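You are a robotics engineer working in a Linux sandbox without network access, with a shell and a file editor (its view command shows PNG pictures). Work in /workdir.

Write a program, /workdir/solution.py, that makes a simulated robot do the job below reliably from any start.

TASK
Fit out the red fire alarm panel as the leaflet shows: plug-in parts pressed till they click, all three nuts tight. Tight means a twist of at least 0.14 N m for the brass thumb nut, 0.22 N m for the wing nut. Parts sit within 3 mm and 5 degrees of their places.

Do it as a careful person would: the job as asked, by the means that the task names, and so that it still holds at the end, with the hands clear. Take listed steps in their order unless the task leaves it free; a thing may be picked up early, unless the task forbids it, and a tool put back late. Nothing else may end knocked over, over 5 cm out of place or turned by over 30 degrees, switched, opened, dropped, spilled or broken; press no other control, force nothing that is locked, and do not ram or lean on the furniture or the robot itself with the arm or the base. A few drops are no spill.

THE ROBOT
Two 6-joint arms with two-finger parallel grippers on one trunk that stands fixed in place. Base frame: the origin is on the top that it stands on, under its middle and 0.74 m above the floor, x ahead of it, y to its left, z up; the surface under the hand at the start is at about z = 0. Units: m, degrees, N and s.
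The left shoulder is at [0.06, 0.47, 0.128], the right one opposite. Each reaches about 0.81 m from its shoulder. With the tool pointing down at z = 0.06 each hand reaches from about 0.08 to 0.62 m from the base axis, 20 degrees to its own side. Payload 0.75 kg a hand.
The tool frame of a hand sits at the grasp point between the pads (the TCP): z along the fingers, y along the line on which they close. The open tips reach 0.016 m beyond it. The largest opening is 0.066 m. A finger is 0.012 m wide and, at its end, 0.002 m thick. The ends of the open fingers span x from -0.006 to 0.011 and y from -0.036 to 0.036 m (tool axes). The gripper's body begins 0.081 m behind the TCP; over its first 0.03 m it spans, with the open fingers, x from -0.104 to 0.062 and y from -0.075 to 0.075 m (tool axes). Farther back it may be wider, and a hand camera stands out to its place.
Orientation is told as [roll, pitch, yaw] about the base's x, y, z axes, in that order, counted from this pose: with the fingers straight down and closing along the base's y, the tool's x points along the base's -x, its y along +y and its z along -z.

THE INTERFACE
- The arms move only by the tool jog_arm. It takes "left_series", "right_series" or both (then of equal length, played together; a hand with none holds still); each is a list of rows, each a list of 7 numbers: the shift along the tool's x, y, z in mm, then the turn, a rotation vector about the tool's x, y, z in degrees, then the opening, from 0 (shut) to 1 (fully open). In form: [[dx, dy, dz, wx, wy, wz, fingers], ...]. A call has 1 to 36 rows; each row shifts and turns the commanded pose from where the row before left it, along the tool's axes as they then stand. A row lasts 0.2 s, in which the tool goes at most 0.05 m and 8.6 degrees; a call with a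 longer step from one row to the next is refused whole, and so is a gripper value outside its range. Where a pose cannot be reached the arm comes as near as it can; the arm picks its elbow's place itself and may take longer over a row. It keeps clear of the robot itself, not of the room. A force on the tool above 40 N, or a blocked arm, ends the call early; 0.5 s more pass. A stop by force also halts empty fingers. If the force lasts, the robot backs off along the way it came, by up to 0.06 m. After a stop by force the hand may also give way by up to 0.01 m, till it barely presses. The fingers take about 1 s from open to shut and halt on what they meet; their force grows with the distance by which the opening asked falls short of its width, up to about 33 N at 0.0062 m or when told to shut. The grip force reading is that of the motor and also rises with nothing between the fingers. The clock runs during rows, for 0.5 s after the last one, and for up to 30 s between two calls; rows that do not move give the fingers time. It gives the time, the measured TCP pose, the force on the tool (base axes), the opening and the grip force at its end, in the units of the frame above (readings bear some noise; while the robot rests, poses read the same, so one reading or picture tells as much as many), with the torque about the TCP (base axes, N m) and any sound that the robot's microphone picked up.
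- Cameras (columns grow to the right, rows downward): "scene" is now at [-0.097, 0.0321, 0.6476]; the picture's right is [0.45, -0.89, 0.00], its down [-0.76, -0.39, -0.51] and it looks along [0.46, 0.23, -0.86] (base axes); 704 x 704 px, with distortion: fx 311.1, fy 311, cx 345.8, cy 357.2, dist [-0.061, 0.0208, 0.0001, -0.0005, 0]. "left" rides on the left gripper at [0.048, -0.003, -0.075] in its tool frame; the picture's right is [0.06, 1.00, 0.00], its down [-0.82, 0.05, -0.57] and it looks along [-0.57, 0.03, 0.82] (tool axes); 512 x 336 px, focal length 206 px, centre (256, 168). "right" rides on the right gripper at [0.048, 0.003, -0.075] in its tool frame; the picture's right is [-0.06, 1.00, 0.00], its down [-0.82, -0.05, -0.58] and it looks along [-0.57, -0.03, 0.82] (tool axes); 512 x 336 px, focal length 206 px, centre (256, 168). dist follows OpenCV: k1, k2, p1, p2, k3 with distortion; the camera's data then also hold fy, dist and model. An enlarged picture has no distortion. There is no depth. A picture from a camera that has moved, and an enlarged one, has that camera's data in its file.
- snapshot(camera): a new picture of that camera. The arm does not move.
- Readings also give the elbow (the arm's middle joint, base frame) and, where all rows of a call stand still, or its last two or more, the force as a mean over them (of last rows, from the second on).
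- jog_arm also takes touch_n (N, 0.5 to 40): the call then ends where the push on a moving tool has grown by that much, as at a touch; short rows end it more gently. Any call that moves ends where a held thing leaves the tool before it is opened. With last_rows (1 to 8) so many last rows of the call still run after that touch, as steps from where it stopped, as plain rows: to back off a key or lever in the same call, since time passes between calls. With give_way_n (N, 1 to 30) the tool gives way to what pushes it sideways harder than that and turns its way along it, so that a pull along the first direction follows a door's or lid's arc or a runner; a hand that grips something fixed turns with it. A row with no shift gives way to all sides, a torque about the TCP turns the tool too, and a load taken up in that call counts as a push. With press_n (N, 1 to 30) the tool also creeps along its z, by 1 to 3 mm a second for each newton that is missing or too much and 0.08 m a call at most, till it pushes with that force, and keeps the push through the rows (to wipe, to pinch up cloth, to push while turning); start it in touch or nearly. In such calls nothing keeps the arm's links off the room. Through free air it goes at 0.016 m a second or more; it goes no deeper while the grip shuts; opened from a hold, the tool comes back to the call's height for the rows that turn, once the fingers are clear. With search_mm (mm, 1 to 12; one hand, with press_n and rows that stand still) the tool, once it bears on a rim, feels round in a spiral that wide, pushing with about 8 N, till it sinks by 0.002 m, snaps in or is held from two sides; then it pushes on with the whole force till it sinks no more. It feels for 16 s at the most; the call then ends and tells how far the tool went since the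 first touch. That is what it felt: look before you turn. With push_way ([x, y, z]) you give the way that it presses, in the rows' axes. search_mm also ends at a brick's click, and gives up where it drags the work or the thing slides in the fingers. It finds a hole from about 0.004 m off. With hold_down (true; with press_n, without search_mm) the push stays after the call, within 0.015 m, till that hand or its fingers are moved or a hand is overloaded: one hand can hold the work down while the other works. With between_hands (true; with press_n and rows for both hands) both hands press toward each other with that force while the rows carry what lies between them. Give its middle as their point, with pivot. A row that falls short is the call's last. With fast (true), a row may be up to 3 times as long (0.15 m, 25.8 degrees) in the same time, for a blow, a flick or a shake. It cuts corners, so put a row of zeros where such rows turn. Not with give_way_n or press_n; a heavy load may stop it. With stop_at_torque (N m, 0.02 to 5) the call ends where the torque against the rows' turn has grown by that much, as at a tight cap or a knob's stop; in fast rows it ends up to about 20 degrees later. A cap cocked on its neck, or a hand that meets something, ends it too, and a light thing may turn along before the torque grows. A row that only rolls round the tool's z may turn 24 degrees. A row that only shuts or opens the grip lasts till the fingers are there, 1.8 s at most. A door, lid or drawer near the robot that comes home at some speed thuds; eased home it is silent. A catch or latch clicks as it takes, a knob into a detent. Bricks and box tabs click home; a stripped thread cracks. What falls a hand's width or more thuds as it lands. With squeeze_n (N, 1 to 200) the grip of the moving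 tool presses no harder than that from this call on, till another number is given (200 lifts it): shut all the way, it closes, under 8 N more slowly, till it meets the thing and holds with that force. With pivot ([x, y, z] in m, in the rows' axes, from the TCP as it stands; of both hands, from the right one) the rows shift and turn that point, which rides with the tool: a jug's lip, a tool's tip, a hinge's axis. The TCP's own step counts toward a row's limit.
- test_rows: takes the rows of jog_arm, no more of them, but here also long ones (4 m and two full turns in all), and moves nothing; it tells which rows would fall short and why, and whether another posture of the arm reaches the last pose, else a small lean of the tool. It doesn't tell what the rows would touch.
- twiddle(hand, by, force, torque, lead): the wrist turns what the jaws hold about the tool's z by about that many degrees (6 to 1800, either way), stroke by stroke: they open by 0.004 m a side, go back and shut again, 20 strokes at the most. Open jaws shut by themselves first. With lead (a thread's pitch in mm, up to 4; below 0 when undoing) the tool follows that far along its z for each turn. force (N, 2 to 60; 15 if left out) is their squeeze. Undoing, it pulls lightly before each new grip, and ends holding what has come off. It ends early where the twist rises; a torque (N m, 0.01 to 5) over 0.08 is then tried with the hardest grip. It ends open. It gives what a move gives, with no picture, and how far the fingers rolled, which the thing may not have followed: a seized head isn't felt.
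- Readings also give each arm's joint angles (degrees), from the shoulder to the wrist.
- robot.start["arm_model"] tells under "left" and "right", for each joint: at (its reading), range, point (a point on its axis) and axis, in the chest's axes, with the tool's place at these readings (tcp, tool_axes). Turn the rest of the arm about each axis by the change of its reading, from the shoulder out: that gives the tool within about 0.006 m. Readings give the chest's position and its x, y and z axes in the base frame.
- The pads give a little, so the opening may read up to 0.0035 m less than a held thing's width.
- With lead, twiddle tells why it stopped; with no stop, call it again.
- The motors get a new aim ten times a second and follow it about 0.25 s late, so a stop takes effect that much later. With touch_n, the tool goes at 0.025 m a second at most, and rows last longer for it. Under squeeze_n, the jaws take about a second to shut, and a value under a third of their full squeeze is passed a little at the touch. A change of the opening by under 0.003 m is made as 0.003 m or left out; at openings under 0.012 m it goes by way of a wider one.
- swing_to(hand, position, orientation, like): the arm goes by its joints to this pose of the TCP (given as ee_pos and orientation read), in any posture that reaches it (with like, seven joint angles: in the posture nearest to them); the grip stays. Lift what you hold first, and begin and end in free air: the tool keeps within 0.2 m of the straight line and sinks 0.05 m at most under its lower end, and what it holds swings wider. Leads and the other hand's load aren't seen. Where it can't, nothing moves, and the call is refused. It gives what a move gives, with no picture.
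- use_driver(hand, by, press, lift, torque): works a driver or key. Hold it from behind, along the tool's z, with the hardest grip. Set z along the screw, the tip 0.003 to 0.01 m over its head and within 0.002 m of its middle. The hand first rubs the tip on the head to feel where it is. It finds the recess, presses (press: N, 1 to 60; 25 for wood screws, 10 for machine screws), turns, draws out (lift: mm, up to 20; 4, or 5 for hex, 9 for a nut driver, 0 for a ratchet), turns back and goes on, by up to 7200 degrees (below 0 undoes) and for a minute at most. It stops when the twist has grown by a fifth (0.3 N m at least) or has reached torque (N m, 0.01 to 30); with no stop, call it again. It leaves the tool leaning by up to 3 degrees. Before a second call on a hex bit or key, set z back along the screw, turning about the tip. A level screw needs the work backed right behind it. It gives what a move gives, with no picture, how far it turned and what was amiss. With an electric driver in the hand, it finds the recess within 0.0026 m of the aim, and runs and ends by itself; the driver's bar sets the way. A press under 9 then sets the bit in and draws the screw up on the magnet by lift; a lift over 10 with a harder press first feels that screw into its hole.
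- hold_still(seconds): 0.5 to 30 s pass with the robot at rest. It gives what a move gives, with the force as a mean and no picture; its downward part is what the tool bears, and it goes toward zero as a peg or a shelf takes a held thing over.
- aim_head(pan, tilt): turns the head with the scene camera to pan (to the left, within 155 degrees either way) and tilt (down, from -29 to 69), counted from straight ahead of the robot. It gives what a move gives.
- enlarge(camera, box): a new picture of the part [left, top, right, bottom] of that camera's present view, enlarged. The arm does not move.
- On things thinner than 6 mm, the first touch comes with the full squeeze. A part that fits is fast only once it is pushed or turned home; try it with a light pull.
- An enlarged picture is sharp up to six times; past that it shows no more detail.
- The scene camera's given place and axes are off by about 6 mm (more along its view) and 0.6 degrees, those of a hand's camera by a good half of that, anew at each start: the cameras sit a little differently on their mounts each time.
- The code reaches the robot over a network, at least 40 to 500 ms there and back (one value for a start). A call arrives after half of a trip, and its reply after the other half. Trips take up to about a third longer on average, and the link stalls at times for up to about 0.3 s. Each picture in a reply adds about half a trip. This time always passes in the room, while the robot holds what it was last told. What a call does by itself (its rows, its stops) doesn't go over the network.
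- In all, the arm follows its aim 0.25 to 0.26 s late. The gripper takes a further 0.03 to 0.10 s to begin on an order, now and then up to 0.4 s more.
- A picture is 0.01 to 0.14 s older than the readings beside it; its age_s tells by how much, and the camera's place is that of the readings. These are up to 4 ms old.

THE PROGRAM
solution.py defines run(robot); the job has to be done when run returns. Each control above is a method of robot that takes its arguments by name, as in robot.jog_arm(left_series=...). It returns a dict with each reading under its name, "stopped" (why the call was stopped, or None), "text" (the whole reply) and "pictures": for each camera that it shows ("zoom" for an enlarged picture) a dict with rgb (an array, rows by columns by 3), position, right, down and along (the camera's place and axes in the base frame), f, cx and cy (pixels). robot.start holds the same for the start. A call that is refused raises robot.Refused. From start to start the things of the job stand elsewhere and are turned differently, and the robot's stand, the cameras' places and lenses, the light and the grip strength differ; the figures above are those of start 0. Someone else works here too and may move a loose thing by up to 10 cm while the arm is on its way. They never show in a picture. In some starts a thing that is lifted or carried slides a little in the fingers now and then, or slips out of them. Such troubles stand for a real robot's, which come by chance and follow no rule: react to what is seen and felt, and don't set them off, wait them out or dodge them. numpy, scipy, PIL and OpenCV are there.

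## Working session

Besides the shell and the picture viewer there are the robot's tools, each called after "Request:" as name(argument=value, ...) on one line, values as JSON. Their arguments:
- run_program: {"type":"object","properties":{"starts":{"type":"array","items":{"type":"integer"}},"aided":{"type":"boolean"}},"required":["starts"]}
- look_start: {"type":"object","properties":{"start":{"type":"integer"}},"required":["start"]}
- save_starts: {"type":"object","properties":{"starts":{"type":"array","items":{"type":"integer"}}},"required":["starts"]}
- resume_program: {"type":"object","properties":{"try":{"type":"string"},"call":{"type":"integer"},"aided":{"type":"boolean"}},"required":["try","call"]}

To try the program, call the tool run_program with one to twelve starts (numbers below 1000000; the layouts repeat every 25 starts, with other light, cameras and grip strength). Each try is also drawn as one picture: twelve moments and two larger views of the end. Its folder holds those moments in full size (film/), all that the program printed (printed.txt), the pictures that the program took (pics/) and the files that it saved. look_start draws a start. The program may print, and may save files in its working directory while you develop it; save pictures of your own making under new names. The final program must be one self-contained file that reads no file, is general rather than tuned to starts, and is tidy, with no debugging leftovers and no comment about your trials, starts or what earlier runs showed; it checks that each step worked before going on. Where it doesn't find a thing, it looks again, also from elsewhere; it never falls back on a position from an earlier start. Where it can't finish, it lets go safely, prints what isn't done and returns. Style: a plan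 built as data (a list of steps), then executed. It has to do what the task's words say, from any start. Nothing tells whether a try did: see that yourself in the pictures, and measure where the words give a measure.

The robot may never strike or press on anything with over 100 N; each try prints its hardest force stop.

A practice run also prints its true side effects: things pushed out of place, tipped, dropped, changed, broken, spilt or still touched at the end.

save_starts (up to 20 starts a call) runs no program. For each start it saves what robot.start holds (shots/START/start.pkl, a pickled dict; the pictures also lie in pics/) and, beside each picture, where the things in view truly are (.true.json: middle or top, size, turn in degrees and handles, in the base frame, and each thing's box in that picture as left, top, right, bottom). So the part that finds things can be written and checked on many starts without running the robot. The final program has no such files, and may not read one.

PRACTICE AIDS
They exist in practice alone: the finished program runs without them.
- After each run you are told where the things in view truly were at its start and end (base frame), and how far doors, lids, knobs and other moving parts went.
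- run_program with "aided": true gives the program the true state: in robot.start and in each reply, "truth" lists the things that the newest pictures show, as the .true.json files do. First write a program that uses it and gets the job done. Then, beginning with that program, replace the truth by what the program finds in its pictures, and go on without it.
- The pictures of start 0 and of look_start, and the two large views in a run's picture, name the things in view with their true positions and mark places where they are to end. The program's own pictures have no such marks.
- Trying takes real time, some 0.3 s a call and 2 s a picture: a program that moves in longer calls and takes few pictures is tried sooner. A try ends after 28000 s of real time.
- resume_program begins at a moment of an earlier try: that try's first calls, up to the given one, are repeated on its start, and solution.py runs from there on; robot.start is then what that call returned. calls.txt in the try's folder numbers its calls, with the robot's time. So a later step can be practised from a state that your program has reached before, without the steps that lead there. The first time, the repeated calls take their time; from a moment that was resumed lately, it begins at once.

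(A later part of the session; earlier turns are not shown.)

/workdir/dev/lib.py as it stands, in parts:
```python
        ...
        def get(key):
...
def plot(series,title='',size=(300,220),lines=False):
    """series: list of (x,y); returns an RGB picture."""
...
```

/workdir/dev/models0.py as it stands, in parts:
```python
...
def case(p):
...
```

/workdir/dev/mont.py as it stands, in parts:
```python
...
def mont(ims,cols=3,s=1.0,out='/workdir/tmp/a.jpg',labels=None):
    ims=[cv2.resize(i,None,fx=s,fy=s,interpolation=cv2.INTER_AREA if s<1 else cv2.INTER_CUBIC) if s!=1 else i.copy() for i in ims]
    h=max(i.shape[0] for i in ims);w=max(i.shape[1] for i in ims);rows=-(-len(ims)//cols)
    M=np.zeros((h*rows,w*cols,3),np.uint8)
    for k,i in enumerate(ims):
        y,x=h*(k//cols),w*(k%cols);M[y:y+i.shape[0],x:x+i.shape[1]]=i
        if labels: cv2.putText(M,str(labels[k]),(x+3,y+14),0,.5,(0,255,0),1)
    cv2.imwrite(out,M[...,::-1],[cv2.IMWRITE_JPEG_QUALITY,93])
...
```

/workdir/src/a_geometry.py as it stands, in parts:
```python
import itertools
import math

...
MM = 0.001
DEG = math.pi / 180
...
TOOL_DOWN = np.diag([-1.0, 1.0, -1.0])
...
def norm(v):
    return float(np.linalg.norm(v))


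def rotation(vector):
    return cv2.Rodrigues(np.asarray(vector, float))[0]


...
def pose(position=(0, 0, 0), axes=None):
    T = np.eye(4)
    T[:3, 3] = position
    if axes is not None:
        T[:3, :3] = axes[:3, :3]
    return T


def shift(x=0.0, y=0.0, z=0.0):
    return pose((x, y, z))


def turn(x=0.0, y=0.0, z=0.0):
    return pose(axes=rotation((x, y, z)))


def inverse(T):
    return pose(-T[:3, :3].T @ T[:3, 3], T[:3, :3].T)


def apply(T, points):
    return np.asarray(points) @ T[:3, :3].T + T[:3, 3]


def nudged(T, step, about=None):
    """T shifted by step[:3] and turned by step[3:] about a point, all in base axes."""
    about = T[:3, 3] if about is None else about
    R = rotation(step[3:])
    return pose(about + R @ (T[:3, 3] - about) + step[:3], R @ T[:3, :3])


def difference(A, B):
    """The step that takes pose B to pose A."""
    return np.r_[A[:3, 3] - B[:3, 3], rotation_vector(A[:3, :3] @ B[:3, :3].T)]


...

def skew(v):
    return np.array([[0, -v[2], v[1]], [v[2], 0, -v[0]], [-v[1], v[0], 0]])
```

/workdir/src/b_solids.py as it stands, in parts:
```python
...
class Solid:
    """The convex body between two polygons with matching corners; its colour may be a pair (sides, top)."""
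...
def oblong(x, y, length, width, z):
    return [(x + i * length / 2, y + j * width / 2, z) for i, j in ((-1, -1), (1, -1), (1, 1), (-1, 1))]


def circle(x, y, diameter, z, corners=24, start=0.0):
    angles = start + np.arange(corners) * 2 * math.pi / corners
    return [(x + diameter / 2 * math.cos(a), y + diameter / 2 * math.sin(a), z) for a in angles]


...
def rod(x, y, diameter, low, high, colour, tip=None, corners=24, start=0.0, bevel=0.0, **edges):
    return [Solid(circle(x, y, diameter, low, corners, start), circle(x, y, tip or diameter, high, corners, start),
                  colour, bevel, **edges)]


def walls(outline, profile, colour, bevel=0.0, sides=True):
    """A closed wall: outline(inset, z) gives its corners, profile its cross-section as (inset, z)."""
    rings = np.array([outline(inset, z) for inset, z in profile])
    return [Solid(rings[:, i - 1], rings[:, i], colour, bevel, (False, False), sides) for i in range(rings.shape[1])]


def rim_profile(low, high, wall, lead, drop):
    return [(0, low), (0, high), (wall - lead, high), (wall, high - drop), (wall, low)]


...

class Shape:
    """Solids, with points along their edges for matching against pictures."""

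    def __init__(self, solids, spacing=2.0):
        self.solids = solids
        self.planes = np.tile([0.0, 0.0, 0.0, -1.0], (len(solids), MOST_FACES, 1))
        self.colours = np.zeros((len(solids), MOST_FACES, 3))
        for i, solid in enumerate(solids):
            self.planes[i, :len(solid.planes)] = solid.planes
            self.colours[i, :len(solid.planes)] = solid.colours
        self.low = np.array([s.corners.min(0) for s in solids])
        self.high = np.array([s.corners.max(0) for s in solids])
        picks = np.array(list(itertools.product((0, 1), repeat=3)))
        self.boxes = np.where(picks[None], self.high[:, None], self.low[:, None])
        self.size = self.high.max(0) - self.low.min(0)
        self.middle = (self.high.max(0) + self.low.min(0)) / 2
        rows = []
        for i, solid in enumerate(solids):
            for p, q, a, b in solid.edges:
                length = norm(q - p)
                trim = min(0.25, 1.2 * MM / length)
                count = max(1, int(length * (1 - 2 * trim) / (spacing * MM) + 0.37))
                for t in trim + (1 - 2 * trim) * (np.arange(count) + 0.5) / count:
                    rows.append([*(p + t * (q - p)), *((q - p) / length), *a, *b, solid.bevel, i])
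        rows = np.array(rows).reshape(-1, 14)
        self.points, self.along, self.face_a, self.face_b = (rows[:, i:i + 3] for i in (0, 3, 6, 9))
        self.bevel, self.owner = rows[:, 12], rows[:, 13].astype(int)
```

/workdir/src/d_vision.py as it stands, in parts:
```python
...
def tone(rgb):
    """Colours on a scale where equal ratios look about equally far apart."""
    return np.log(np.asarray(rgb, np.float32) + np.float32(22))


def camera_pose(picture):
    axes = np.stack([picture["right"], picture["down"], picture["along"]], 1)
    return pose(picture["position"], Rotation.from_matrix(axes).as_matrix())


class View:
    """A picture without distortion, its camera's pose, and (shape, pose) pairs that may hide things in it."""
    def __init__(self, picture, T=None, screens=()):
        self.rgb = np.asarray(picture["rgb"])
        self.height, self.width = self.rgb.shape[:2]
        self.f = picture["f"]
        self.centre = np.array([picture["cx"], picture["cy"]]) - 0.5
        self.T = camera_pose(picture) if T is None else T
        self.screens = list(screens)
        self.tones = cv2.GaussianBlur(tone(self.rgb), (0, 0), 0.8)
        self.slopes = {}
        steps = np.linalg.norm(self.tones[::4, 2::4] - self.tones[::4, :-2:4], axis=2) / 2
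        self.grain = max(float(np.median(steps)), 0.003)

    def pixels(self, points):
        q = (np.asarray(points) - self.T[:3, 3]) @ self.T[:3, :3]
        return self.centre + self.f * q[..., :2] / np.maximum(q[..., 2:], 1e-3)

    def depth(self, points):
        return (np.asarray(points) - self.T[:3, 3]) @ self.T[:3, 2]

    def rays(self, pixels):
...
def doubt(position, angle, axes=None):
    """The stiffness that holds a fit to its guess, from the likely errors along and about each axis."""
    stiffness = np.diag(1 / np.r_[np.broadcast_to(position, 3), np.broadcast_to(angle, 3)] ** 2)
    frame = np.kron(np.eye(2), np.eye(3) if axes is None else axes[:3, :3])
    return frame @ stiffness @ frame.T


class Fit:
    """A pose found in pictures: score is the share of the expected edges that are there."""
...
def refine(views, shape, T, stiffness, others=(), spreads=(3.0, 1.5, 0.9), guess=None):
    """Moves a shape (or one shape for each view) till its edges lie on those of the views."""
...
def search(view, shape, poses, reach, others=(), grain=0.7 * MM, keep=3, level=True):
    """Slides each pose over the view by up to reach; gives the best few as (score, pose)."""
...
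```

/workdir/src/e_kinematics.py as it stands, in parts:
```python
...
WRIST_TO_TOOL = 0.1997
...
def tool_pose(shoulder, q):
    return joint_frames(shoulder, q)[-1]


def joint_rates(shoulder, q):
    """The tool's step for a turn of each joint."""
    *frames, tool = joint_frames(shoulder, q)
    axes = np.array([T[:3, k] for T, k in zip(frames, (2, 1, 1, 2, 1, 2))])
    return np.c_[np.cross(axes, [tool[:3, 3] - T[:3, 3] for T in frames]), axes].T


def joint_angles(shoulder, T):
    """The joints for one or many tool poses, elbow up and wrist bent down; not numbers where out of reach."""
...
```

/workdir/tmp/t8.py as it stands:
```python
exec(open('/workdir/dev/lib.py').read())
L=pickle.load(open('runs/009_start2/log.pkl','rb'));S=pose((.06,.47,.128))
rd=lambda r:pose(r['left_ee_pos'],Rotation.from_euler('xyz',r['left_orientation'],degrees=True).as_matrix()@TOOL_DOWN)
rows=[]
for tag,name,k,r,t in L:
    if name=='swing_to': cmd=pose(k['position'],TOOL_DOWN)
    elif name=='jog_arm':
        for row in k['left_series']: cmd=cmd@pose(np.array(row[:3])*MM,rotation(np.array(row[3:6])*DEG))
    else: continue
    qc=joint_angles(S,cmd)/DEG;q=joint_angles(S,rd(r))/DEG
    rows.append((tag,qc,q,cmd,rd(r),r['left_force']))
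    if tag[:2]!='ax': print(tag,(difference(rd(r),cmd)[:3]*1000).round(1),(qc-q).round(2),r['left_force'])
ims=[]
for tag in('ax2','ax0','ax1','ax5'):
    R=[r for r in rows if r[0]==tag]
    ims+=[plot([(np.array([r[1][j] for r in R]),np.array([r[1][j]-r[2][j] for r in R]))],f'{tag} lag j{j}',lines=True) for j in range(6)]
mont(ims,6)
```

View /workdir/tmp/a.jpg

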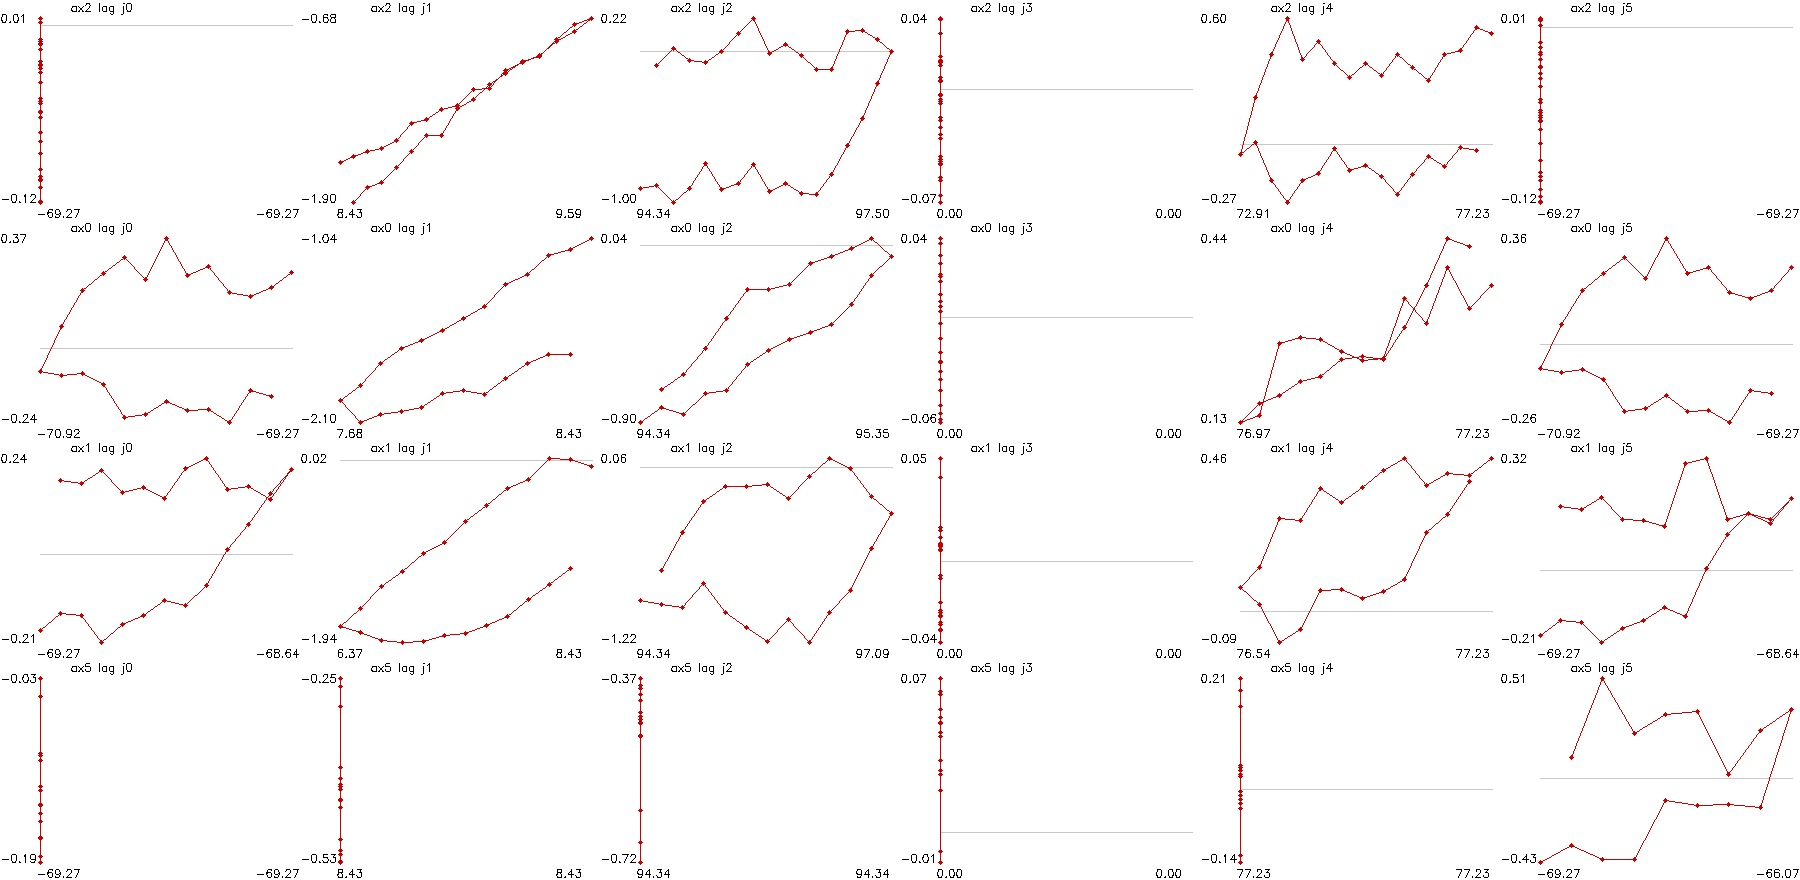

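```bash
cd /workdir
cat >> tmp/t8.py <<'E'
print('-----')
X=[];Y=[]
Lj=[l for l in L if l[1]!='test_rows']
for (tag,qc,q,cmd,T,F),l in zip(rows,Lj):
    if tag=='touch': break
    r=l[3];F=np.array(r.get('left_mean force',F));J=joint_rates(S,q*DEG);Tq=np.array(r['left_ft_torque'])
    W=T[:3,3]-.2*T[:3,2];Jw=J.copy();Jw[:3]+=np.cross(J[3:].T,W-T[:3,3]).T
    X.append([J[:3].T@F,Jw[:3].T@F,J[3:].T@Tq]);Y.append(qc-q)
X,Y=np.array(X),np.array(Y)
for j in range(6):
    for name,A in(('tcp',X[:,[0,2],j]),('wrist',X[:,[1,2],j]),('tcpF',X[:,[0],j]),('wristF',X[:,[1],j]),('tq',X[:,[2],j])):
        A=np.c_[A,np.ones(len(A))];c=np.linalg.lstsq(A,Y[:,j],rcond=None)[0];print(j,name,c,(A@c-Y[:,j]).std().round(3),Y[:,j].std().round(3))
mont([plot([(X[:,k,j],Y[:,j])],f'{k} j{j}') for k in range(3) for j in range(6)],6)
E
python3 tmp/t8.py | sed -n '/-----/,$p'
```

```text
-----
0 tcp [-0.301  0.834  0.018] 0.097 0.14
0 wrist [-0.297  0.832  0.018] 0.097 0.14
0 tcpF [-0.34   0.011] 0.099 0.14
0 wristF [-0.335  0.011] 0.099 0.14
0 tq [2.2   0.012] 0.124 0.14
1 tcp [-0.44  -1.804 -0.967] 0.571 0.662
1 wrist [-0.422 -0.385 -0.774] 0.13 0.662
1 tcpF [-0.151 -1.115] 0.613 0.662
1 wristF [-0.397 -0.802] 0.167 0.662
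1 tq [ 0.451 -1.188] 0.649 0.662
2 tcp [-0.081  0.431 -0.456] 0.199 0.408
2 wrist [-0.266 -0.254 -0.383] 0.16 0.408
2 tcpF [-0.114 -0.464] 0.213 0.408
2 wristF [-0.226 -0.391] 0.163 0.408
2 tq [ 1.102 -0.432] 0.251 0.408
3 tcp [0.004 0.425 0.003] 0.045 0.046
3 wrist [-2.972  0.425  0.003] 0.045 0.046
3 tcpF [0.028 0.013] 0.046 0.046
3 wristF [-18.621   0.013] 0.046 0.046
3 tq [0.432 0.003] 0.045 0.046
4 tcp [-0.025 -0.791  0.118] 0.156 0.262
4 wrist [16.728 -0.791  0.118] 0.156 0.262
4 tcpF [0.059 0.154] 0.244 0.262
4 wristF [-39.33    0.154] 0.244 0.262
4 tq [-0.712  0.13 ] 0.159 0.262
5 tcp [-0.    -3.554  0.048] 0.14 0.174
5 wrist [ 0.    -3.554  0.048] 0.14 0.174
5 tcpF [0.    0.005] 0.174 0.174
5 wristF [-0.     0.005] 0.174 0.174
5 tq [-3.554  0.048] 0.14 0.174
```

View /workdir/tmp/a.jpg

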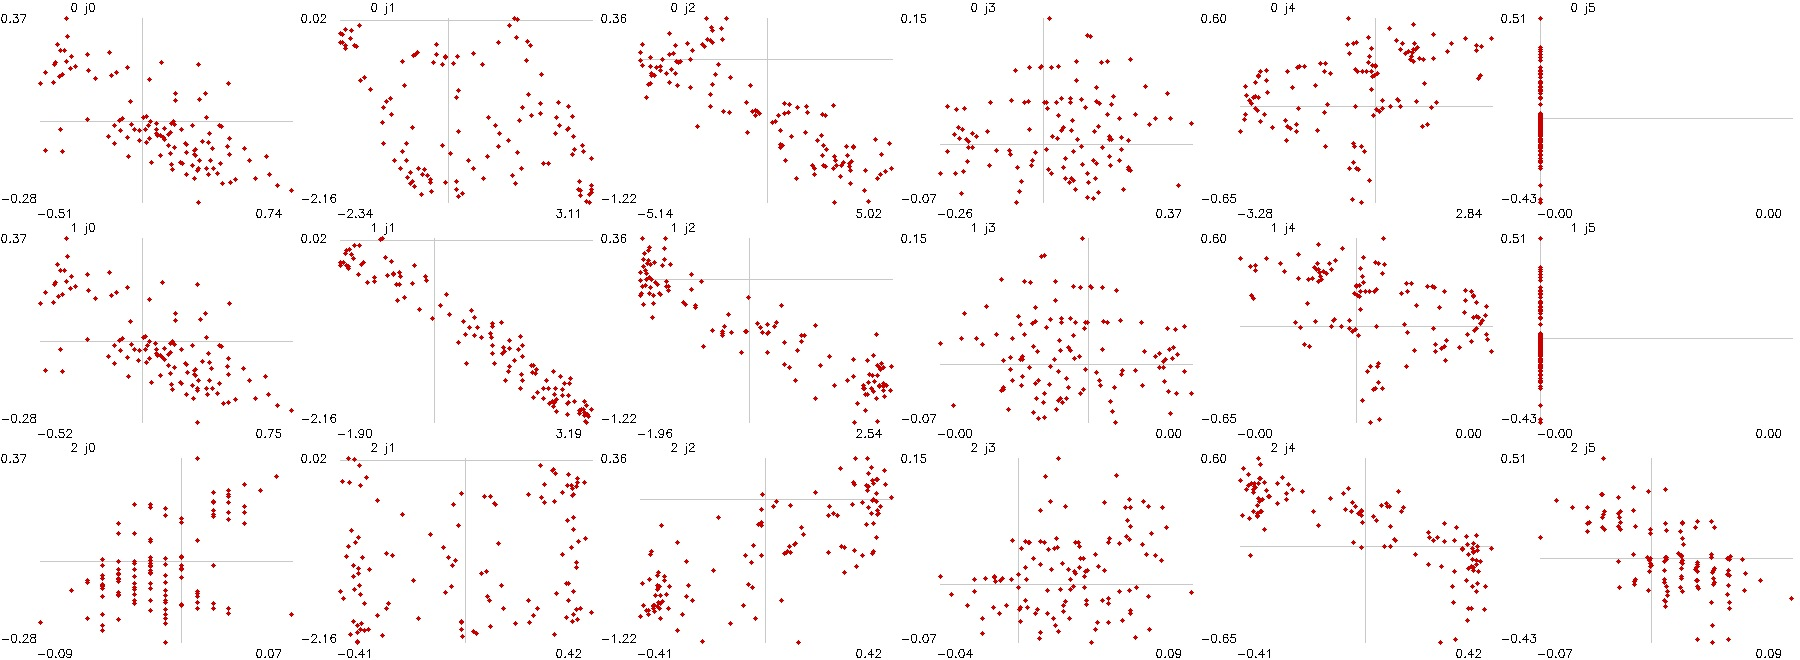

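```bash
cd /workdir
cat > src/c_models.py <<'E'
# ---------------------------------------------------------------------------
# The things of the job. A part's origin is the middle of its underside as it sits in the panel.
# ---------------------------------------------------------------------------

RED, PINK, BLACK, SLATE = (150, 40, 38), (170, 85, 85), (24, 22, 24), (62, 62, 65)
WHITE, STEEL, BRASS, GREEN = (215, 215, 215), (110, 105, 105), (150, 115, 30), (45, 115, 65)
UNLINED = dict(rims=(False, False), sides=False)
TOP_RIM = dict(rims=(False, True), sides=False)

STUDS = ((-114, 79), (74, 7))
PINS = ((-114, 3), (74, 71))
TALL_STUD = (-32, -62)


def finger_solids(opening, margin=0.0):
    solids = []
    for side in (-1, 1):
        def section(z, back, front, thick):
            inner = opening / 2 + 0.1 + (16 - z) * 0.095
            corners = ((back - margin, -margin), (front + margin, -margin),
                       (front + margin, thick + margin), (back - margin, thick + margin))
            return [(x, side * (inner + y), z) for x, y in corners]
        tip, knee = section(16 + margin, -1, 9.1, 1.7), section(-34, -18.3, 19, 18.85)
        solids.append(Solid(tip, knee, BLACK, rims=(True, False), sides=(0, 2)))
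        if margin:
            solids += [Solid(knee, section(-48, -22, 31, 22), BLACK),
                       Solid(section(-48, -22, 31, 22), section(-62, -24, 31, 22), BLACK)]
    return solids


@functools.lru_cache(maxsize=None)
def finger_screen(opening):
    return Shape(finger_solids(opening, 1.0), 50)


def case_solids():
    solids = collar(0, 0, 300, 220, 1, 29.8, 3, RED, bevel=1.2, sides=(1, 2)) + box(0, 0, 296, 216, 1, 6, PINK, **UNLINED)
    for x, y in itertools.product((-55, 15), (13, 73)):
        solids += rod(x, y, 8.2, 6, 16.2, (STEEL, WHITE), corners=16, **TOP_RIM)
    for places, top, tip, taper in ((STUDS, 27.1, 3.3, 1), (PINS, 24.3, 2.4, 4)):
        for x, y in places:
            solids += rod(x, y, 11.2, 6, 16.2, ((90, 25, 10), BRASS), corners=6, start=30 * DEG, **TOP_RIM)
            solids += rod(x, y, 4.8, 16.2, top - taper, STEEL, corners=12, **UNLINED)
            solids += rod(x, y, 4.8, top - taper, top, (STEEL, WHITE), tip=tip, corners=8, **TOP_RIM)
    solids += rod(*TALL_STUD, 5.4, 6, 70, RED, corners=16, **UNLINED)
    solids += rod(*TALL_STUD, 6, 70, 83, STEEL, corners=16, rims=(False, False))
    solids += rod(*TALL_STUD, 6, 83, 84, (STEEL, WHITE), tip=4.2, corners=12, **TOP_RIM)
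    for x in (-87, 23):
        solids += collar(x, -62, 102.9, 31.9, 6, 16, 2.8, (BLACK, SLATE))
    solids += collar(118, 52, 46.1, 88.1, 6, 15.9, 3.5, ((140, 65, 62), (170, 170, 170)), lead=1.7, sides=(1, 2))
    solids += box(113, -60, 27.2, 39.5, 6, 36.1, (BLACK, SLATE)) + collar(113, -60, 26.4, 38.8, 36.1, 42.1, 2, (BLACK, SLATE))
    return solids


E
python3 - <<'E'
s=open('/workdir/src/b_solids.py').read()
a=s.index('def rim_profile');b=s.index('class Shape')
s=s[:a]+'''def rim_profile(low, high, wall, lead):
    inner = [(wall - lead, high), (wall, high - 1.3 * lead)] if lead else [(wall, high)]
    return [(0, low), (0, high), *inner, (wall, low)]


def collar(x, y, length, width, low, high, wall, colour, lead=0.0, **edges):
    """An oblong wall of the given outer size; lead is the width of the slope that leads into it."""
    return walls(lambda inset, z: oblong(x, y, length - 2 * inset, width - 2 * inset, z),
                 rim_profile(low, high, wall, lead), colour, **edges)


def ring(x, y, diameter, low, high, wall, colour, lead=0.0, corners=20, **edges):
    return walls(lambda inset, z: circle(x, y, diameter - 2 * inset, z, corners),
                 rim_profile(low, high, wall, lead), colour, **edges)


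'''+s[b:]
open('/workdir/src/b_solids.py','w').write(s)
s=open('/workdir/src/a_geometry.py').read()
s=s.replace('import itertools\n','import functools\nimport itertools\n')
open('/workdir/src/a_geometry.py','w').write(s)
E
cat > src/f_arm.py <<'E'
# ---------------------------------------------------------------------------
# The arms: soft joints with friction, whose readings are corrected by a calibration.
# ---------------------------------------------------------------------------

FULL_OPENING = 0.066
FRICTION = np.array([0.19, 0.97, 0.52, 0.2, 0.28, 0.25]) * DEG    # a moving joint trails its aim by this
GIVE = np.array([0.4, 0.42, 0.27, 0.7, 0.8, 3.5]) * DEG           # and by this for each N m of load
LEAST_TURN = np.array([0.02, 0.04, 0.03, 0.06, 0.04, 0.15]) * DEG
ROW_LIMITS = np.array([0.0495, 8.5 * DEG])
MOST_ROWS = 36


class Trouble(Exception):
    """A step that did not work out."""


def zoom_box(pixel, half_height, width, height):
    """The part of a picture round a pixel, of the picture's own shape."""
    half = np.array([width / height, 1]) * np.clip(half_height, height / 12, height / 2)
    middle = np.clip(pixel, half, np.array([width, height]) - half)
    return [float(v) for v in (*(middle - half), *(middle + half))]


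class Arm:
    ERRORS = np.r_[[5 * MM] * 3, [0.4 * DEG] * 2, [1 * DEG] * 3, [3 * DEG] * 3, [3.5 * MM] * 3, [0.35 * DEG] * 3]

    def __init__(self, robot, side):
        start = robot.start
        self.robot, self.side = robot, side
        self.given_shoulder = pose(np.add(start["chest position"], start["arm_model"][side]["point"][1]))
        self.lens = start["pictures"][side]
        self.friction, self.bias = FRICTION.copy(), np.zeros(6)
        self.take(start)
        self.given_mount = inverse(self.read) @ camera_pose(self.lens)
        self.set_errors(np.zeros(len(self.ERRORS)))
        self.aim = pose(self.read[:3, 3], self.read)
        self.jaws = self.opening
        self.sounds = []

    def set_errors(self, errors):
        """Shift and lean of the shoulder, zeros of the joints, shift and turn of the camera's mount."""
        self.errors = errors
        self.shoulder = nudged(self.given_shoulder, np.r_[errors[:5], 0])
        self.zeros = errors[5:11]
        self.mount = nudged(self.given_mount, errors[11:])

    def camera(self, reading):
        return tool_pose(self.shoulder, reading + self.zeros) @ self.mount

    def error_rates(self, reading, point):
        """The step that each error gives to a thing at this point which is fixed to the camera."""
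        q = reading + self.zeros
        tool = tool_pose(self.shoulder, q)
        joints = joint_rates(self.shoulder, q)
        joints[:3] += np.cross(joints[3:].T, point - tool[:3, 3]).T
        mount = lever(point - (tool @ self.mount)[:3, 3]) @ np.kron(np.eye(2), tool[:3, :3])
        return np.c_[lever(point - self.shoulder[:3, 3])[:, :5], joints, mount]

    @property
    def joints(self):
        return self.reading + self.zeros

    @property
    def tool(self):
        return tool_pose(self.shoulder, self.joints)

    def take(self, reply):
        axes = Rotation.from_euler("xyz", reply[self.side + "_orientation"], degrees=True).as_matrix() @ TOOL_DOWN
        self.set_read(pose(reply[self.side + "_ee_pos"], axes))
        self.opening = reply[self.side + "_opening"]
        self.force = np.array(reply.get(self.side + "_mean force", reply[self.side + "_force"]))
        self.torque = np.array(reply[self.side + "_ft_torque"])
        self.reply = reply

    def set_read(self, T):
        self.read, self.reading = T, joint_angles(self.given_shoulder, T)

    def sag(self, q):
        """How far above a joint its aim lies when friction plays no part."""
        forearm = math.sin(q[1] + q[2])
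        return np.array([0, -0.75 * forearm - 1.2 * math.sin(q[1] + 0.2), -0.36 * forearm, 0, 0, 0]) * DEG + self.bias

    def slack(self):
        return joint_angles(self.given_shoulder, self.aim) - self.reading - self.sag(self.reading)

    def guess_aim(self):
        """After a call that moved the commanded pose by itself, works that pose out from the force."""
        rates = joint_rates(self.given_shoulder, self.reading)
        at_wrist = rates[:3] + np.cross(rates[3:].T, -WRIST_TO_TOOL * self.read[:3, 2]).T
        loads = np.r_[(at_wrist.T @ self.force)[:3], (rates[3:].T @ self.torque)[3:]]
        self.aim = tool_pose(self.given_shoulder, self.reading + self.sag(self.reading) - GIVE * loads)

    def send(self, rows, **options):
        reply = self.robot.jog_arm(**{self.side + "_series": rows}, **options)
        self.take(reply)
        self.sounds += [str(value) for key, value in reply.items() if "sound" in key]
        return not reply["stopped"] and not any("out of reach" in key for key in reply)

    def follow(self, path, jaws=None, push=None, rest=1, **options):
        """Takes the joints through a list of angles, one to a row, making up for friction and sag.

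        push lists a force for each row which the tool is to exert there. Tells whether all rows ran."""
        start, slack = self.reading, self.slack()
        before = slack.copy()
        here, aim, rows = start, self.aim, []
        self.jaws = self.jaws if jaws is None else jaws
        fingers = float(np.clip(self.jaws / FULL_OPENING, 0, 1))
        for i, q in enumerate(path):
            step = q - self.zeros - here
            moving = np.abs(step) > LEAST_TURN
            here, slack = here + step * moving, np.where(moving, np.sign(step) * self.friction, slack)
            load = 0 if push is None else GIVE * (joint_rates(self.shoulder, q)[:3].T @ push[i])
            goal = tool_pose(self.given_shoulder, here + self.sag(here) + slack + load)
            change = difference(goal, aim)
            count = max(1, math.ceil(max(np.linalg.norm(change.reshape(2, 3), axis=1) / ROW_LIMITS)))
            for _ in range(count):
                local = (change.reshape(2, 3) @ aim[:3, :3]) / count
                rows.append([*map(float, local[0] / MM), *map(float, local[1] / DEG), fingers])
                aim = aim @ pose(local[0], rotation(local[1]))
        rows += [[0.0] * 6 + [fingers]] * rest
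        for i in range(0, len(rows), MOST_ROWS):
            if not self.send(rows[i:i + MOST_ROWS], **options):
                self.guess_aim()
                return False
        self.aim = aim
        if push is None:
            self.learn(start, before, slack)
        return True

    def learn(self, start, before, meant):
        """Joints that have just moved show their friction and sag."""
        moved, slack = self.reading - start, self.slack()
        sliding = moved * np.sign(meant) > 0.12 * DEG
        excess = np.where(sliding, slack - meant, slack - np.clip(slack, -self.friction, self.friction))
        if np.abs(moved).max() < 6 * DEG:
            turned_back = sliding & (before * np.sign(meant) < -0.7 * self.friction)
            friction = np.clip(self.friction + 0.3 * turned_back * excess * np.sign(meant), FRICTION / 2, FRICTION * 2)
            excess, self.friction = excess - (friction - self.friction) * np.sign(meant), friction
        self.bias = self.bias + excess

    def line(self, goal, start=None, stride=0.03):
        """The joints along a straight move of the tool."""
        start = self.tool if start is None else start
        step = difference(goal, start)
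        count = max(1, math.ceil(max(norm(step[:3]) / stride, norm(step[3:]) / (6 * DEG))))
        path = joint_angles(self.shoulder, np.array([nudged(start, step * (i + 1) / count) for i in range(count)]))
        if np.isnan(path).any():
            raise Trouble("out of reach")
        return list(path)

    def sweep(self, goal, start=None):
        """The joints along a move in which they all turn evenly."""
        start = self.joints if start is None else start
        probes = [tool_pose(self.shoulder, start + t * (goal - start)) for t in np.linspace(0, 1, 7)]
        steps = np.array([difference(a, b) for a, b in zip(probes[1:], probes)]).reshape(-1, 2, 3)
        count = max(1, math.ceil(6 * (np.linalg.norm(steps, axis=2) / ROW_LIMITS).max() / 0.93))
        return [start + (goal - start) * (i + 1) / count for i in range(count)]

    def look(self, point=None, radius=None, screens=()):
        """A picture from the hand's camera: the whole view, or so far round a point."""
        if point is None:
            picture = self.robot.snapshot(camera=self.side)["pictures"][self.side]
        else:
            wide = View(self.lens, self.camera(self.reading))
            box = zoom_box(wide.pixels(point), wide.f * radius / wide.depth(point), wide.width, wide.height)
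            picture = self.robot.enlarge(camera=self.side, box=box)["pictures"]["zoom"]
        self.set_read(camera_pose(picture) @ inverse(self.given_mount))
        fingers = finger_screen(round(self.opening / MM))
        view = View(picture, self.camera(self.reading), [(fingers, self.tool), *screens])
        view.reading = self.reading
        return view


E
python3 - <<'E'
s=open('/workdir/src/a_geometry.py').read()
a=s.index('def skew')
s=s[:a]+'''def lever(arm):
    """Turns a step about one point into the step that it gives to another, so far away."""
    return np.block([[np.eye(3), np.cross(arm, np.eye(3))], [np.zeros((3, 3)), np.eye(3)]])


'''
open('/workdir/src/a_geometry.py','w').write(s)
s=open('/workdir/src/d_vision.py').read()
s=s.replace('''        self.screens = list(screens)
        self.tones = cv2.GaussianBlur(tone(self.rgb), (0, 0), 0.8)
        self.slopes = {}
        steps = np.linalg.norm(self.tones[::4, 2::4] - self.tones[::4, :-2:4], axis=2) / 2
        self.grain = max(float(np.median(steps)), 0.003)
''','''        self.screens = list(screens)
        self.reading = None
        self.slopes = {}

    @functools.cached_property
    def tones(self):
        return cv2.GaussianBlur(tone(self.rgb), (0, 0), 0.8)

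    @functools.cached_property
    def grain(self):
        steps = np.linalg.norm(self.tones[::4, 2::4] - self.tones[::4, :-2:4], axis=2) / 2
        return max(float(np.median(steps)), 0.003)
''')
open('/workdir/src/d_vision.py','w').write(s)
E
python3 - <<'E'
exec(open('/workdir/dev/lib.py').read())
class R: start=pickle.load(open('/workdir/shots/5/start.pkl','rb'))
A=Arm(R,'left');q=A.reading;p=np.array([.3,.1,0.]);J=A.error_rates(q,p);X=inverse(A.camera(q))@pose(p)
for k in range(17):
    e=np.zeros(17);e[k]=1e-5;A.set_errors(e);d=difference(A.camera(q)@X,pose(p))/1e-5;print(k,abs(d-J[:,k]).max().round(4),end='; ')
E
cat dev/e3.py
```

```text
0 0.0; 1 0.0; 2 0.0; 3 0.0; 4 0.0; 5 0.0; 6 0.0; 7 0.0; 8 0.0; 9 0.0; 10 0.0; 11 0.0; 12 0.0; 13 0.0; 14 0.0; 15 0.0; 16 0.0; def run(robot):
    L=Arm(robot,'left');R=Arm(robot,'right')
    for A,s in ((L,1),(R,-1)): A.go(pose(A.cmd[:3,:3],[*A.cmd[:2,3],max(.25,A.cmd[2,3])]),tool([.24,.5*s,.30]))
    truth={}
    def zoom(tag,c,P,f):
        u,v=proj(c,P);h=352*c['f']/f;u=np.clip(u,h,704-h);v=np.clip(v,h,704-h)
        r=robot.enlarge(camera='scene',box=[float(x) for x in (u-h,v-h,u+h,v+h)])
        p=dict(r['pictures']['zoom']);p.update(tag=tag,side='scene',truth=r.get('truth'),pan=pan);p['rgb']=cv2.imencode('.jpg',p['rgb'],[1,97])[1];LOG.append(p)
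        return r.get('truth') or []
    done=set()
    for pan,ys in ((45,(.66,.38)),(5,(.12,-.12)),(-30,(-.38,))):
        robot.aim_head(pan=pan,tilt=52);c=scene(robot,'s');c['pan']=pan
        seen={}
        for y in ys:
            for x in (.16,.48):
                for t in zoom('tile',c,[x,y,0],1150): seen[(t['name'],tuple(t['centre']))]=t
        for k,t in seen.items():
            if k not in done and 60<proj(c,t['centre'])[0]<644:
                done.add(k);zoom(t['name'],c,t['centre'],c['f']*(6 if max(t['size'])<.15 else 3.5))
        truth.update(seen)
    LOG.append(dict(tag='truth',f=0,truth=list(truth.values())))
    save()
```

```bash
cd /workdir; cat > src/g_calibration.py <<'E'
# ---------------------------------------------------------------------------
# The head's camera, and the calibration of all three cameras on the case.
# ---------------------------------------------------------------------------

class Head:
    ERRORS = np.r_[[5 * MM, 5 * MM, 8 * MM], [0.6 * DEG] * 3]

    def __init__(self, robot):
        self.robot = robot
        self.errors = np.zeros(6)
        self.lens, self.facing = robot.start["pictures"]["scene"], None

    def set_errors(self, errors):
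        self.errors = errors

    def camera(self, reading):
        return reading @ nudged(np.eye(4), self.errors)

    def error_rates(self, reading, point):
        return lever(point - self.camera(reading)[:3, 3]) @ np.kron(np.eye(2), reading[:3, :3])

    def face(self, pan, tilt=52):
        if self.facing != (pan, tilt):
            self.robot.aim_head(pan=pan, tilt=tilt)
            self.lens, self.facing = self.robot.snapshot(camera="scene")["pictures"]["scene"], (pan, tilt)

    def look(self, point, radius):
        """An enlarged picture of what lies so far round a point."""
        wide = View(self.lens, self.camera(camera_pose(self.lens)))
        flat = (wide.pixels(point) - wide.centre) / wide.f
        k1, k2 = (*self.lens.get("dist", ()), 0, 0)[:2]
        pixel = wide.centre + wide.f * flat * (1 + k1 * (flat @ flat) + k2 * (flat @ flat) ** 2)
        box = zoom_box(pixel, wide.f * radius / wide.depth(point), wide.width, wide.height)
        picture = self.robot.enlarge(camera="scene", box=box)["pictures"]["zoom"]
        view = View(picture, self.camera(camera_pose(picture)))
        view.reading = camera_pose(picture)
        return view

    def survey(self):
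        """Pictures that cover the bench."""
        views = []
        for pan, columns in ((45, (0.66, 0.38)), (5, (0.12, -0.12)), (-30, (-0.38,))):
            self.face(pan)
            views += [self.look(np.array([x, y, 0]), 0.22) for y in columns for x in (0.16, 0.48)]
        return views


class Calibration:
    """Finds the errors of the cameras' given poses, and the place of the case, from fits of case and fingers."""

    SLOP = np.r_[[0.15 * MM] * 3, [0.04 * DEG] * 3]

    def __init__(self, eyes, case):
        self.eyes, self.case, self.sightings = eyes, case, []
        ends = np.cumsum([3] + [len(eye.ERRORS) for eye in eyes])
        self.columns = {eye: slice(a, b) for eye, a, b in zip(eyes, ends, ends[1:])}
        self.prior = 1 / np.concatenate([[0.05, 0.05, 0.1]] + [eye.ERRORS for eye in eyes]) ** 2
        self.covariance = np.diag(1 / self.prior)

    def rates(self, eye, reading, point, of_fingers=False):
        J = np.zeros((6, len(self.prior)))
        J[:, self.columns[eye]] = eye.error_rates(reading, point)
        if of_fingers:
            J[:, :self.columns[eye].stop - 6] = 0
        else:
            J[(0, 1, 5), (0, 1, 2)] = -1
        return J

    def spread(self, eye, reading, point):
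        """How far off the case may seem to be from a posture, as a covariance."""
        J = self.rates(eye, reading, point)
        return J @ self.covariance @ J.T

    def add(self, eye, view, fit, of_fingers=False):
        axes = np.kron(np.eye(2), view.T[:3, :3])
        noise = 9 * np.linalg.inv(fit.stiffness + doubt(0.1, 1.0)) + np.diag(self.SLOP ** 2)
        self.sightings.append((eye, view.reading, inverse(view.T) @ fit.T, axes.T @ np.linalg.inv(noise) @ axes, of_fingers))

    def solve(self):
        for _ in range(4):
            errors = np.concatenate([np.zeros(3)] + [eye.errors for eye in self.eyes])
            normal, pull = np.diag(self.prior), -self.prior * errors
            for eye, reading, seen, weight, of_fingers in self.sightings:
                camera = eye.camera(reading)
                axes = np.kron(np.eye(2), camera[:3, :3])
                miss = difference(camera @ seen, camera @ inverse(eye.mount) if of_fingers else self.case)
                weight = axes @ weight @ axes.T
                weight = weight / math.sqrt(1 + miss @ weight @ miss / 20)
                J = self.rates(eye, reading, (camera @ seen)[:3, 3], of_fingers)
                normal, pull = normal + J.T @ weight @ J, pull - J.T @ weight @ miss
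            self.covariance = np.linalg.inv(normal)
            step = self.covariance @ pull
            self.case = nudged(self.case, np.r_[step[:2], 0, 0, 0, step[2]])
            for eye in self.eyes:
                eye.set_errors(eye.errors + step[self.columns[eye]])

    def sight_case(self, eye, view, shape):
        """Fits the case in a view, looking as widely as the errors still allow, and learns from it."""
        view.T = eye.camera(view.reading)
        spread = self.spread(eye, view.reading, self.case[:3, 3]) + np.diag(np.r_[[MM] * 3, [0.3 * DEG] * 3] ** 2)
        sizes = 3 * np.sqrt(np.diag(spread))
        turns = np.linspace(-sizes[5], sizes[5], 1 + 2 * min(6, int(sizes[5] / (1.5 * DEG))))
        starts = search(view, shape, [self.case @ turn(z=a) for a in turns], min(max(sizes[:2]), 0.06), grain=2 * MM)
        fits = [refine([view], shape, T, np.linalg.inv(9 * spread), spreads=(4, 2.5, 1.5, 0.9), guess=self.case)
                for _, T in starts[:2 if sizes[0] > 8 * MM else 1]]
        fit = max(fits, key=lambda f: f.score, default=Fit(self.case))
        if fit.score > 0.42 and fit.count > 120:
            self.add(eye, view, fit)
            self.solve()
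        return fit

    def sight_fingers(self, arm, views, openings):
        """Fits the fingers in views at several openings, which gives the camera's place on the hand."""
        shapes = [Shape(finger_solids(opening / MM), 1.0) for opening in openings]
        for view in views:
            view.T, view.reading, view.screens = arm.camera(arm.reading), arm.reading, []
        stiffness = doubt(4 * MM, 0.3 * DEG, arm.tool)
        starts = [arm.tool @ shift(*d) for d in itertools.product((-4 * MM, 0, 4 * MM), repeat=3) if sum(map(bool, d)) < 2]
        fit = max((refine(views, shapes, T, stiffness, spreads=(9, 5, 2.5, 1.2), guess=arm.tool) for T in starts),
                  key=lambda f: f.score)
        if fit.score > 0.4:
            self.add(arm, views[0], fit, of_fingers=True)
            self.solve()
        return fit

    def best_postures(self, arm, postures, count):
        """Picks those that tell most about the arm's errors."""
        covariance, chosen, here = self.covariance.copy(), [], arm.joints
        noise = np.r_[[0.3 * MM] * 3, [0.15 * DEG] * 3]
        rates = [self.rates(arm, q - arm.zeros, self.case[:3, 3]) / noise[:, None]
                 * (0.25 / norm(arm.camera(q - arm.zeros)[:3, 3] - self.case[:3, 3])) ** 1.5 for q in postures]
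        for _ in range(count):
            gains = [np.linalg.slogdet(np.eye(6) + J @ covariance @ J.T)[1] - 0.3 * np.abs(q - here).max()
                     for q, J in zip(postures, rates)]
            best = int(np.argmax(gains))
            J, here = rates.pop(best), postures.pop(best)
            covariance -= covariance @ J.T @ np.linalg.solve(np.eye(6) + J @ covariance @ J.T, J @ covariance)
            chosen.append(here)
        return chosen


E
python3 - <<'E'
exec(open('/workdir/dev/lib.py').read())
L=load('007_start6');print([(i,p['tag'],round(p['f']),round(p.get('cx',0))) for i,p in enumerate(L)])
T=L[-1]['truth'];print([(t['name'],t['centre'],t['size'],t['yaw'],t['tilt']) for t in T if t['name'] not in('standby battery',)][14:])
for s in range(12):
    T=load(f'007_start{s}')[-1]['truth'];print(s,sorted(set(t['name'] for t in T)-set('red panel case,main circuit board,standby battery,power supply,yellow battery strap,orange terminal plug,blue terminal plug,yellow terminal plug,white terminal plug,blue zone card,grey relay,red fuse carrier'.split(','))))
E
```

```text
[(0, 's', 384, 346), (1, 'tile', 1122, 661), (2, 'tile', 1124, 368), (3, 'tile', 1132, 416), (4, 'tile', 1124, 121), (5, 'red panel case', 1262, -384), (6, 'main circuit board', 1326, 234), (7, 'standby battery', 2284, 47), (8, 'standby battery', 2243, -338), (9, 'power supply', 2261, -316), (10, 'yellow battery strap', 2239, -476), (11, 'grey relay', 2204, -362), (12, 'red fuse carrier', 2135, -802), (13, 's', 384, 346), (14, 'tile', 1116, 508), (15, 'tile', 1134, 437), (16, 'tile', 1108, 97), (17, 'tile', 1126, 116), (18, 'orange terminal plug', 2187, -857), (19, 'blue terminal plug', 2213, -676), (20, 'yellow terminal plug', 2153, -807), (21, 'white terminal plug', 2190, -740), (22, 'blue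 zone card', 2245, -465), (23, 'blue zone card', 2226, -607), (24, 'grey relay', 2163, -1036), (25, 'red fuse carrier', 2258, -354), (26, 's', 384, 346), (27, 'tile', 1122, 94), (28, 'tile', 1131, 339), (29, 'truth', 0, 0)]
[('orange terminal plug', [0.421, -0.388, 0.013], [0.024, 0.013, 0.021], 114.0, 90), ('grey relay', [0.467, -0.473, 0.008], [0.015, 0.02, 0.024], -135.0, 90)]
0 []
1 []
2 ['round buzzer']
3 ['round buzzer']
4 ['round buzzer']
5 []
6 ['round buzzer', 'wing nut']
7 []
8 []
9 ['round buzzer', 'wing nut']
10 []
11 []
```

```bash
cd /workdir; python3 dev/mont.py 005_start4 | cut -c1-900; cat dev/e1.py
```

```text
[(0, 'g', 341), (1, 'g', 1042), (2, 'g', 341), (3, 'g', 1042), (4, 'g', 341), (5, 'g', 1042), (6, 'g', 341), (7, 'g', 1043), (8, 'open', 206), (9, 'shut', 206), (10, 'shut', 617), (11, '.4', 206), (12, 'case', 206), (13, 'case', 206), (14, 'case', 617), (15, 'case', 206), (16, 'case', 617), (17, 'case', 206), (18, 'case', 617), (19, 'case', 206), (20, 'case', 617), (21, 'board', 206), (22, 'board', 206), (23, 'board', 514), (24, 'board', 206), (25, 'board', 514), (26, 'board', 206), (27, 'board', 514), (28, 'orange', 206), (29, 'orange', 617), (30, 'orange', 206), (31, 'orange', 617), (32, 'yellow', 206), (33, 'yellow', 617), (34, 'yellow', 206), (35, 'yellow', 617), (36, 'relay', 206), (37, 'relay', 617), (38, 'relay', 206), (39, 'relay', 617), (40, 'fuse', 206), (41, 'fuse', 617), (42, 'fuse', 206), (43, 'fuse', 617)]
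def run(robot):
    L=Arm(robot,'left');R=Arm(robot,'right')
    import os; print(os.getcwd(), os.listdir('.'), os.path.exists('/workdir/dev'))
    # gripper shape
    for yaw in (0,90,-90):
        L.go(tool([.3,.15,.25],yaw)); c=scene(robot,'g')
        u,v=proj(c,[.3,.15,.33]);scene(robot,'g',[u-110,v-110,u+110,v+110])
    L.go(tool([.25,.15,.25],-90,-60)); c=scene(robot,'g');u,v=proj(c,[.25,.2,.28]);scene(robot,'g',[u-110,v-110,u+110,v+110])
    L.go(tool([.25,.15,.25],-90,0))
    L.shot('open');L.fingers(0.);L.shot('shut');L.shot('shut',[171,112,341,224]);L.fingers(.4);L.shot('.4');L.fingers(1.)
    L.go(tool([.35,.05,.16],0,-20));L.shot('case')
    for P in ([.42,.1,.01],[.42,-.08,.01],[.3,.04,.03],[.28,-.13,.03]):
        L.shot('case');L.zoom('case',P,3)
    L.go(tool([.35,.25,.2],0),tool([.15,.25,.16],-60),tool([.10,.22,.10],-78,-10));L.shot('board')
    for P in ([.03,.23,.03],[.07,.24,.03],[.12,.25,.03]):
        L.shot('board');L.zoom('board',P,2.5)
    L.go(tool([.15,.25,.25],-60),tool([.35,.45,.25],0))
    for n,P in dict(orange=[.127,-.149,.007],yellow=[.375,-.378,.013],relay=[.334,-.46,.008],fuse=[.167,-.069,.005]).items():
        for yaw in (0,90):
            R.go(pose(R.cmd[:3,:3],[*R.cmd[:2,3],.15]),tool([P[0],P[1],.15],yaw),tool([P[0],P[1],.07],yaw));R.shot(n);R.zoom(n,P,3)
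    save()
```

```bash
cd /workdir; cat > tmp/t.py <<'E'
exec(open('/workdir/dev/lib.py').read())
L=load('005_start4')
P=[(0,0,0.)]
boxes=[(-25,31,-75,75,-62,-81),(30,68,-22,22,-65,-111),(-104,-30,-25,25,-81,-111)]
ims=[]
for i,(p,yaw,tilt) in zip((1,3,5,7),(((.3,.15,.25),0,0),((.3,.15,.25),90,0),((.3,.15,.25),-90,0),((.25,.15,.25),-90,-60))):
    v=View(L[i]);T=pose(p)@turn(z=yaw*DEG)@turn(y=tilt*DEG)@pose(axes=TOOL_DOWN)@shift(z=.005)
    im=(255*(v.rgb/255)**.55).astype('u1')
    for b,c in zip(boxes,((255,0,0),(0,255,0),(0,200,255))):
        C=np.array(list(itertools.product(b[:2],b[2:4],b[4:])))*MM;U=v.pixels(apply(T,C)).astype(int)
        for a in range(8):
            for k in(1,2,4):
                if not a&k: cv2.line(im,tuple(U[a]),tuple(U[a|k]),c,1)
    ims.append(im)
mont(ims,2)
E
python3 tmp/t.py
```

```text
(no output)
```

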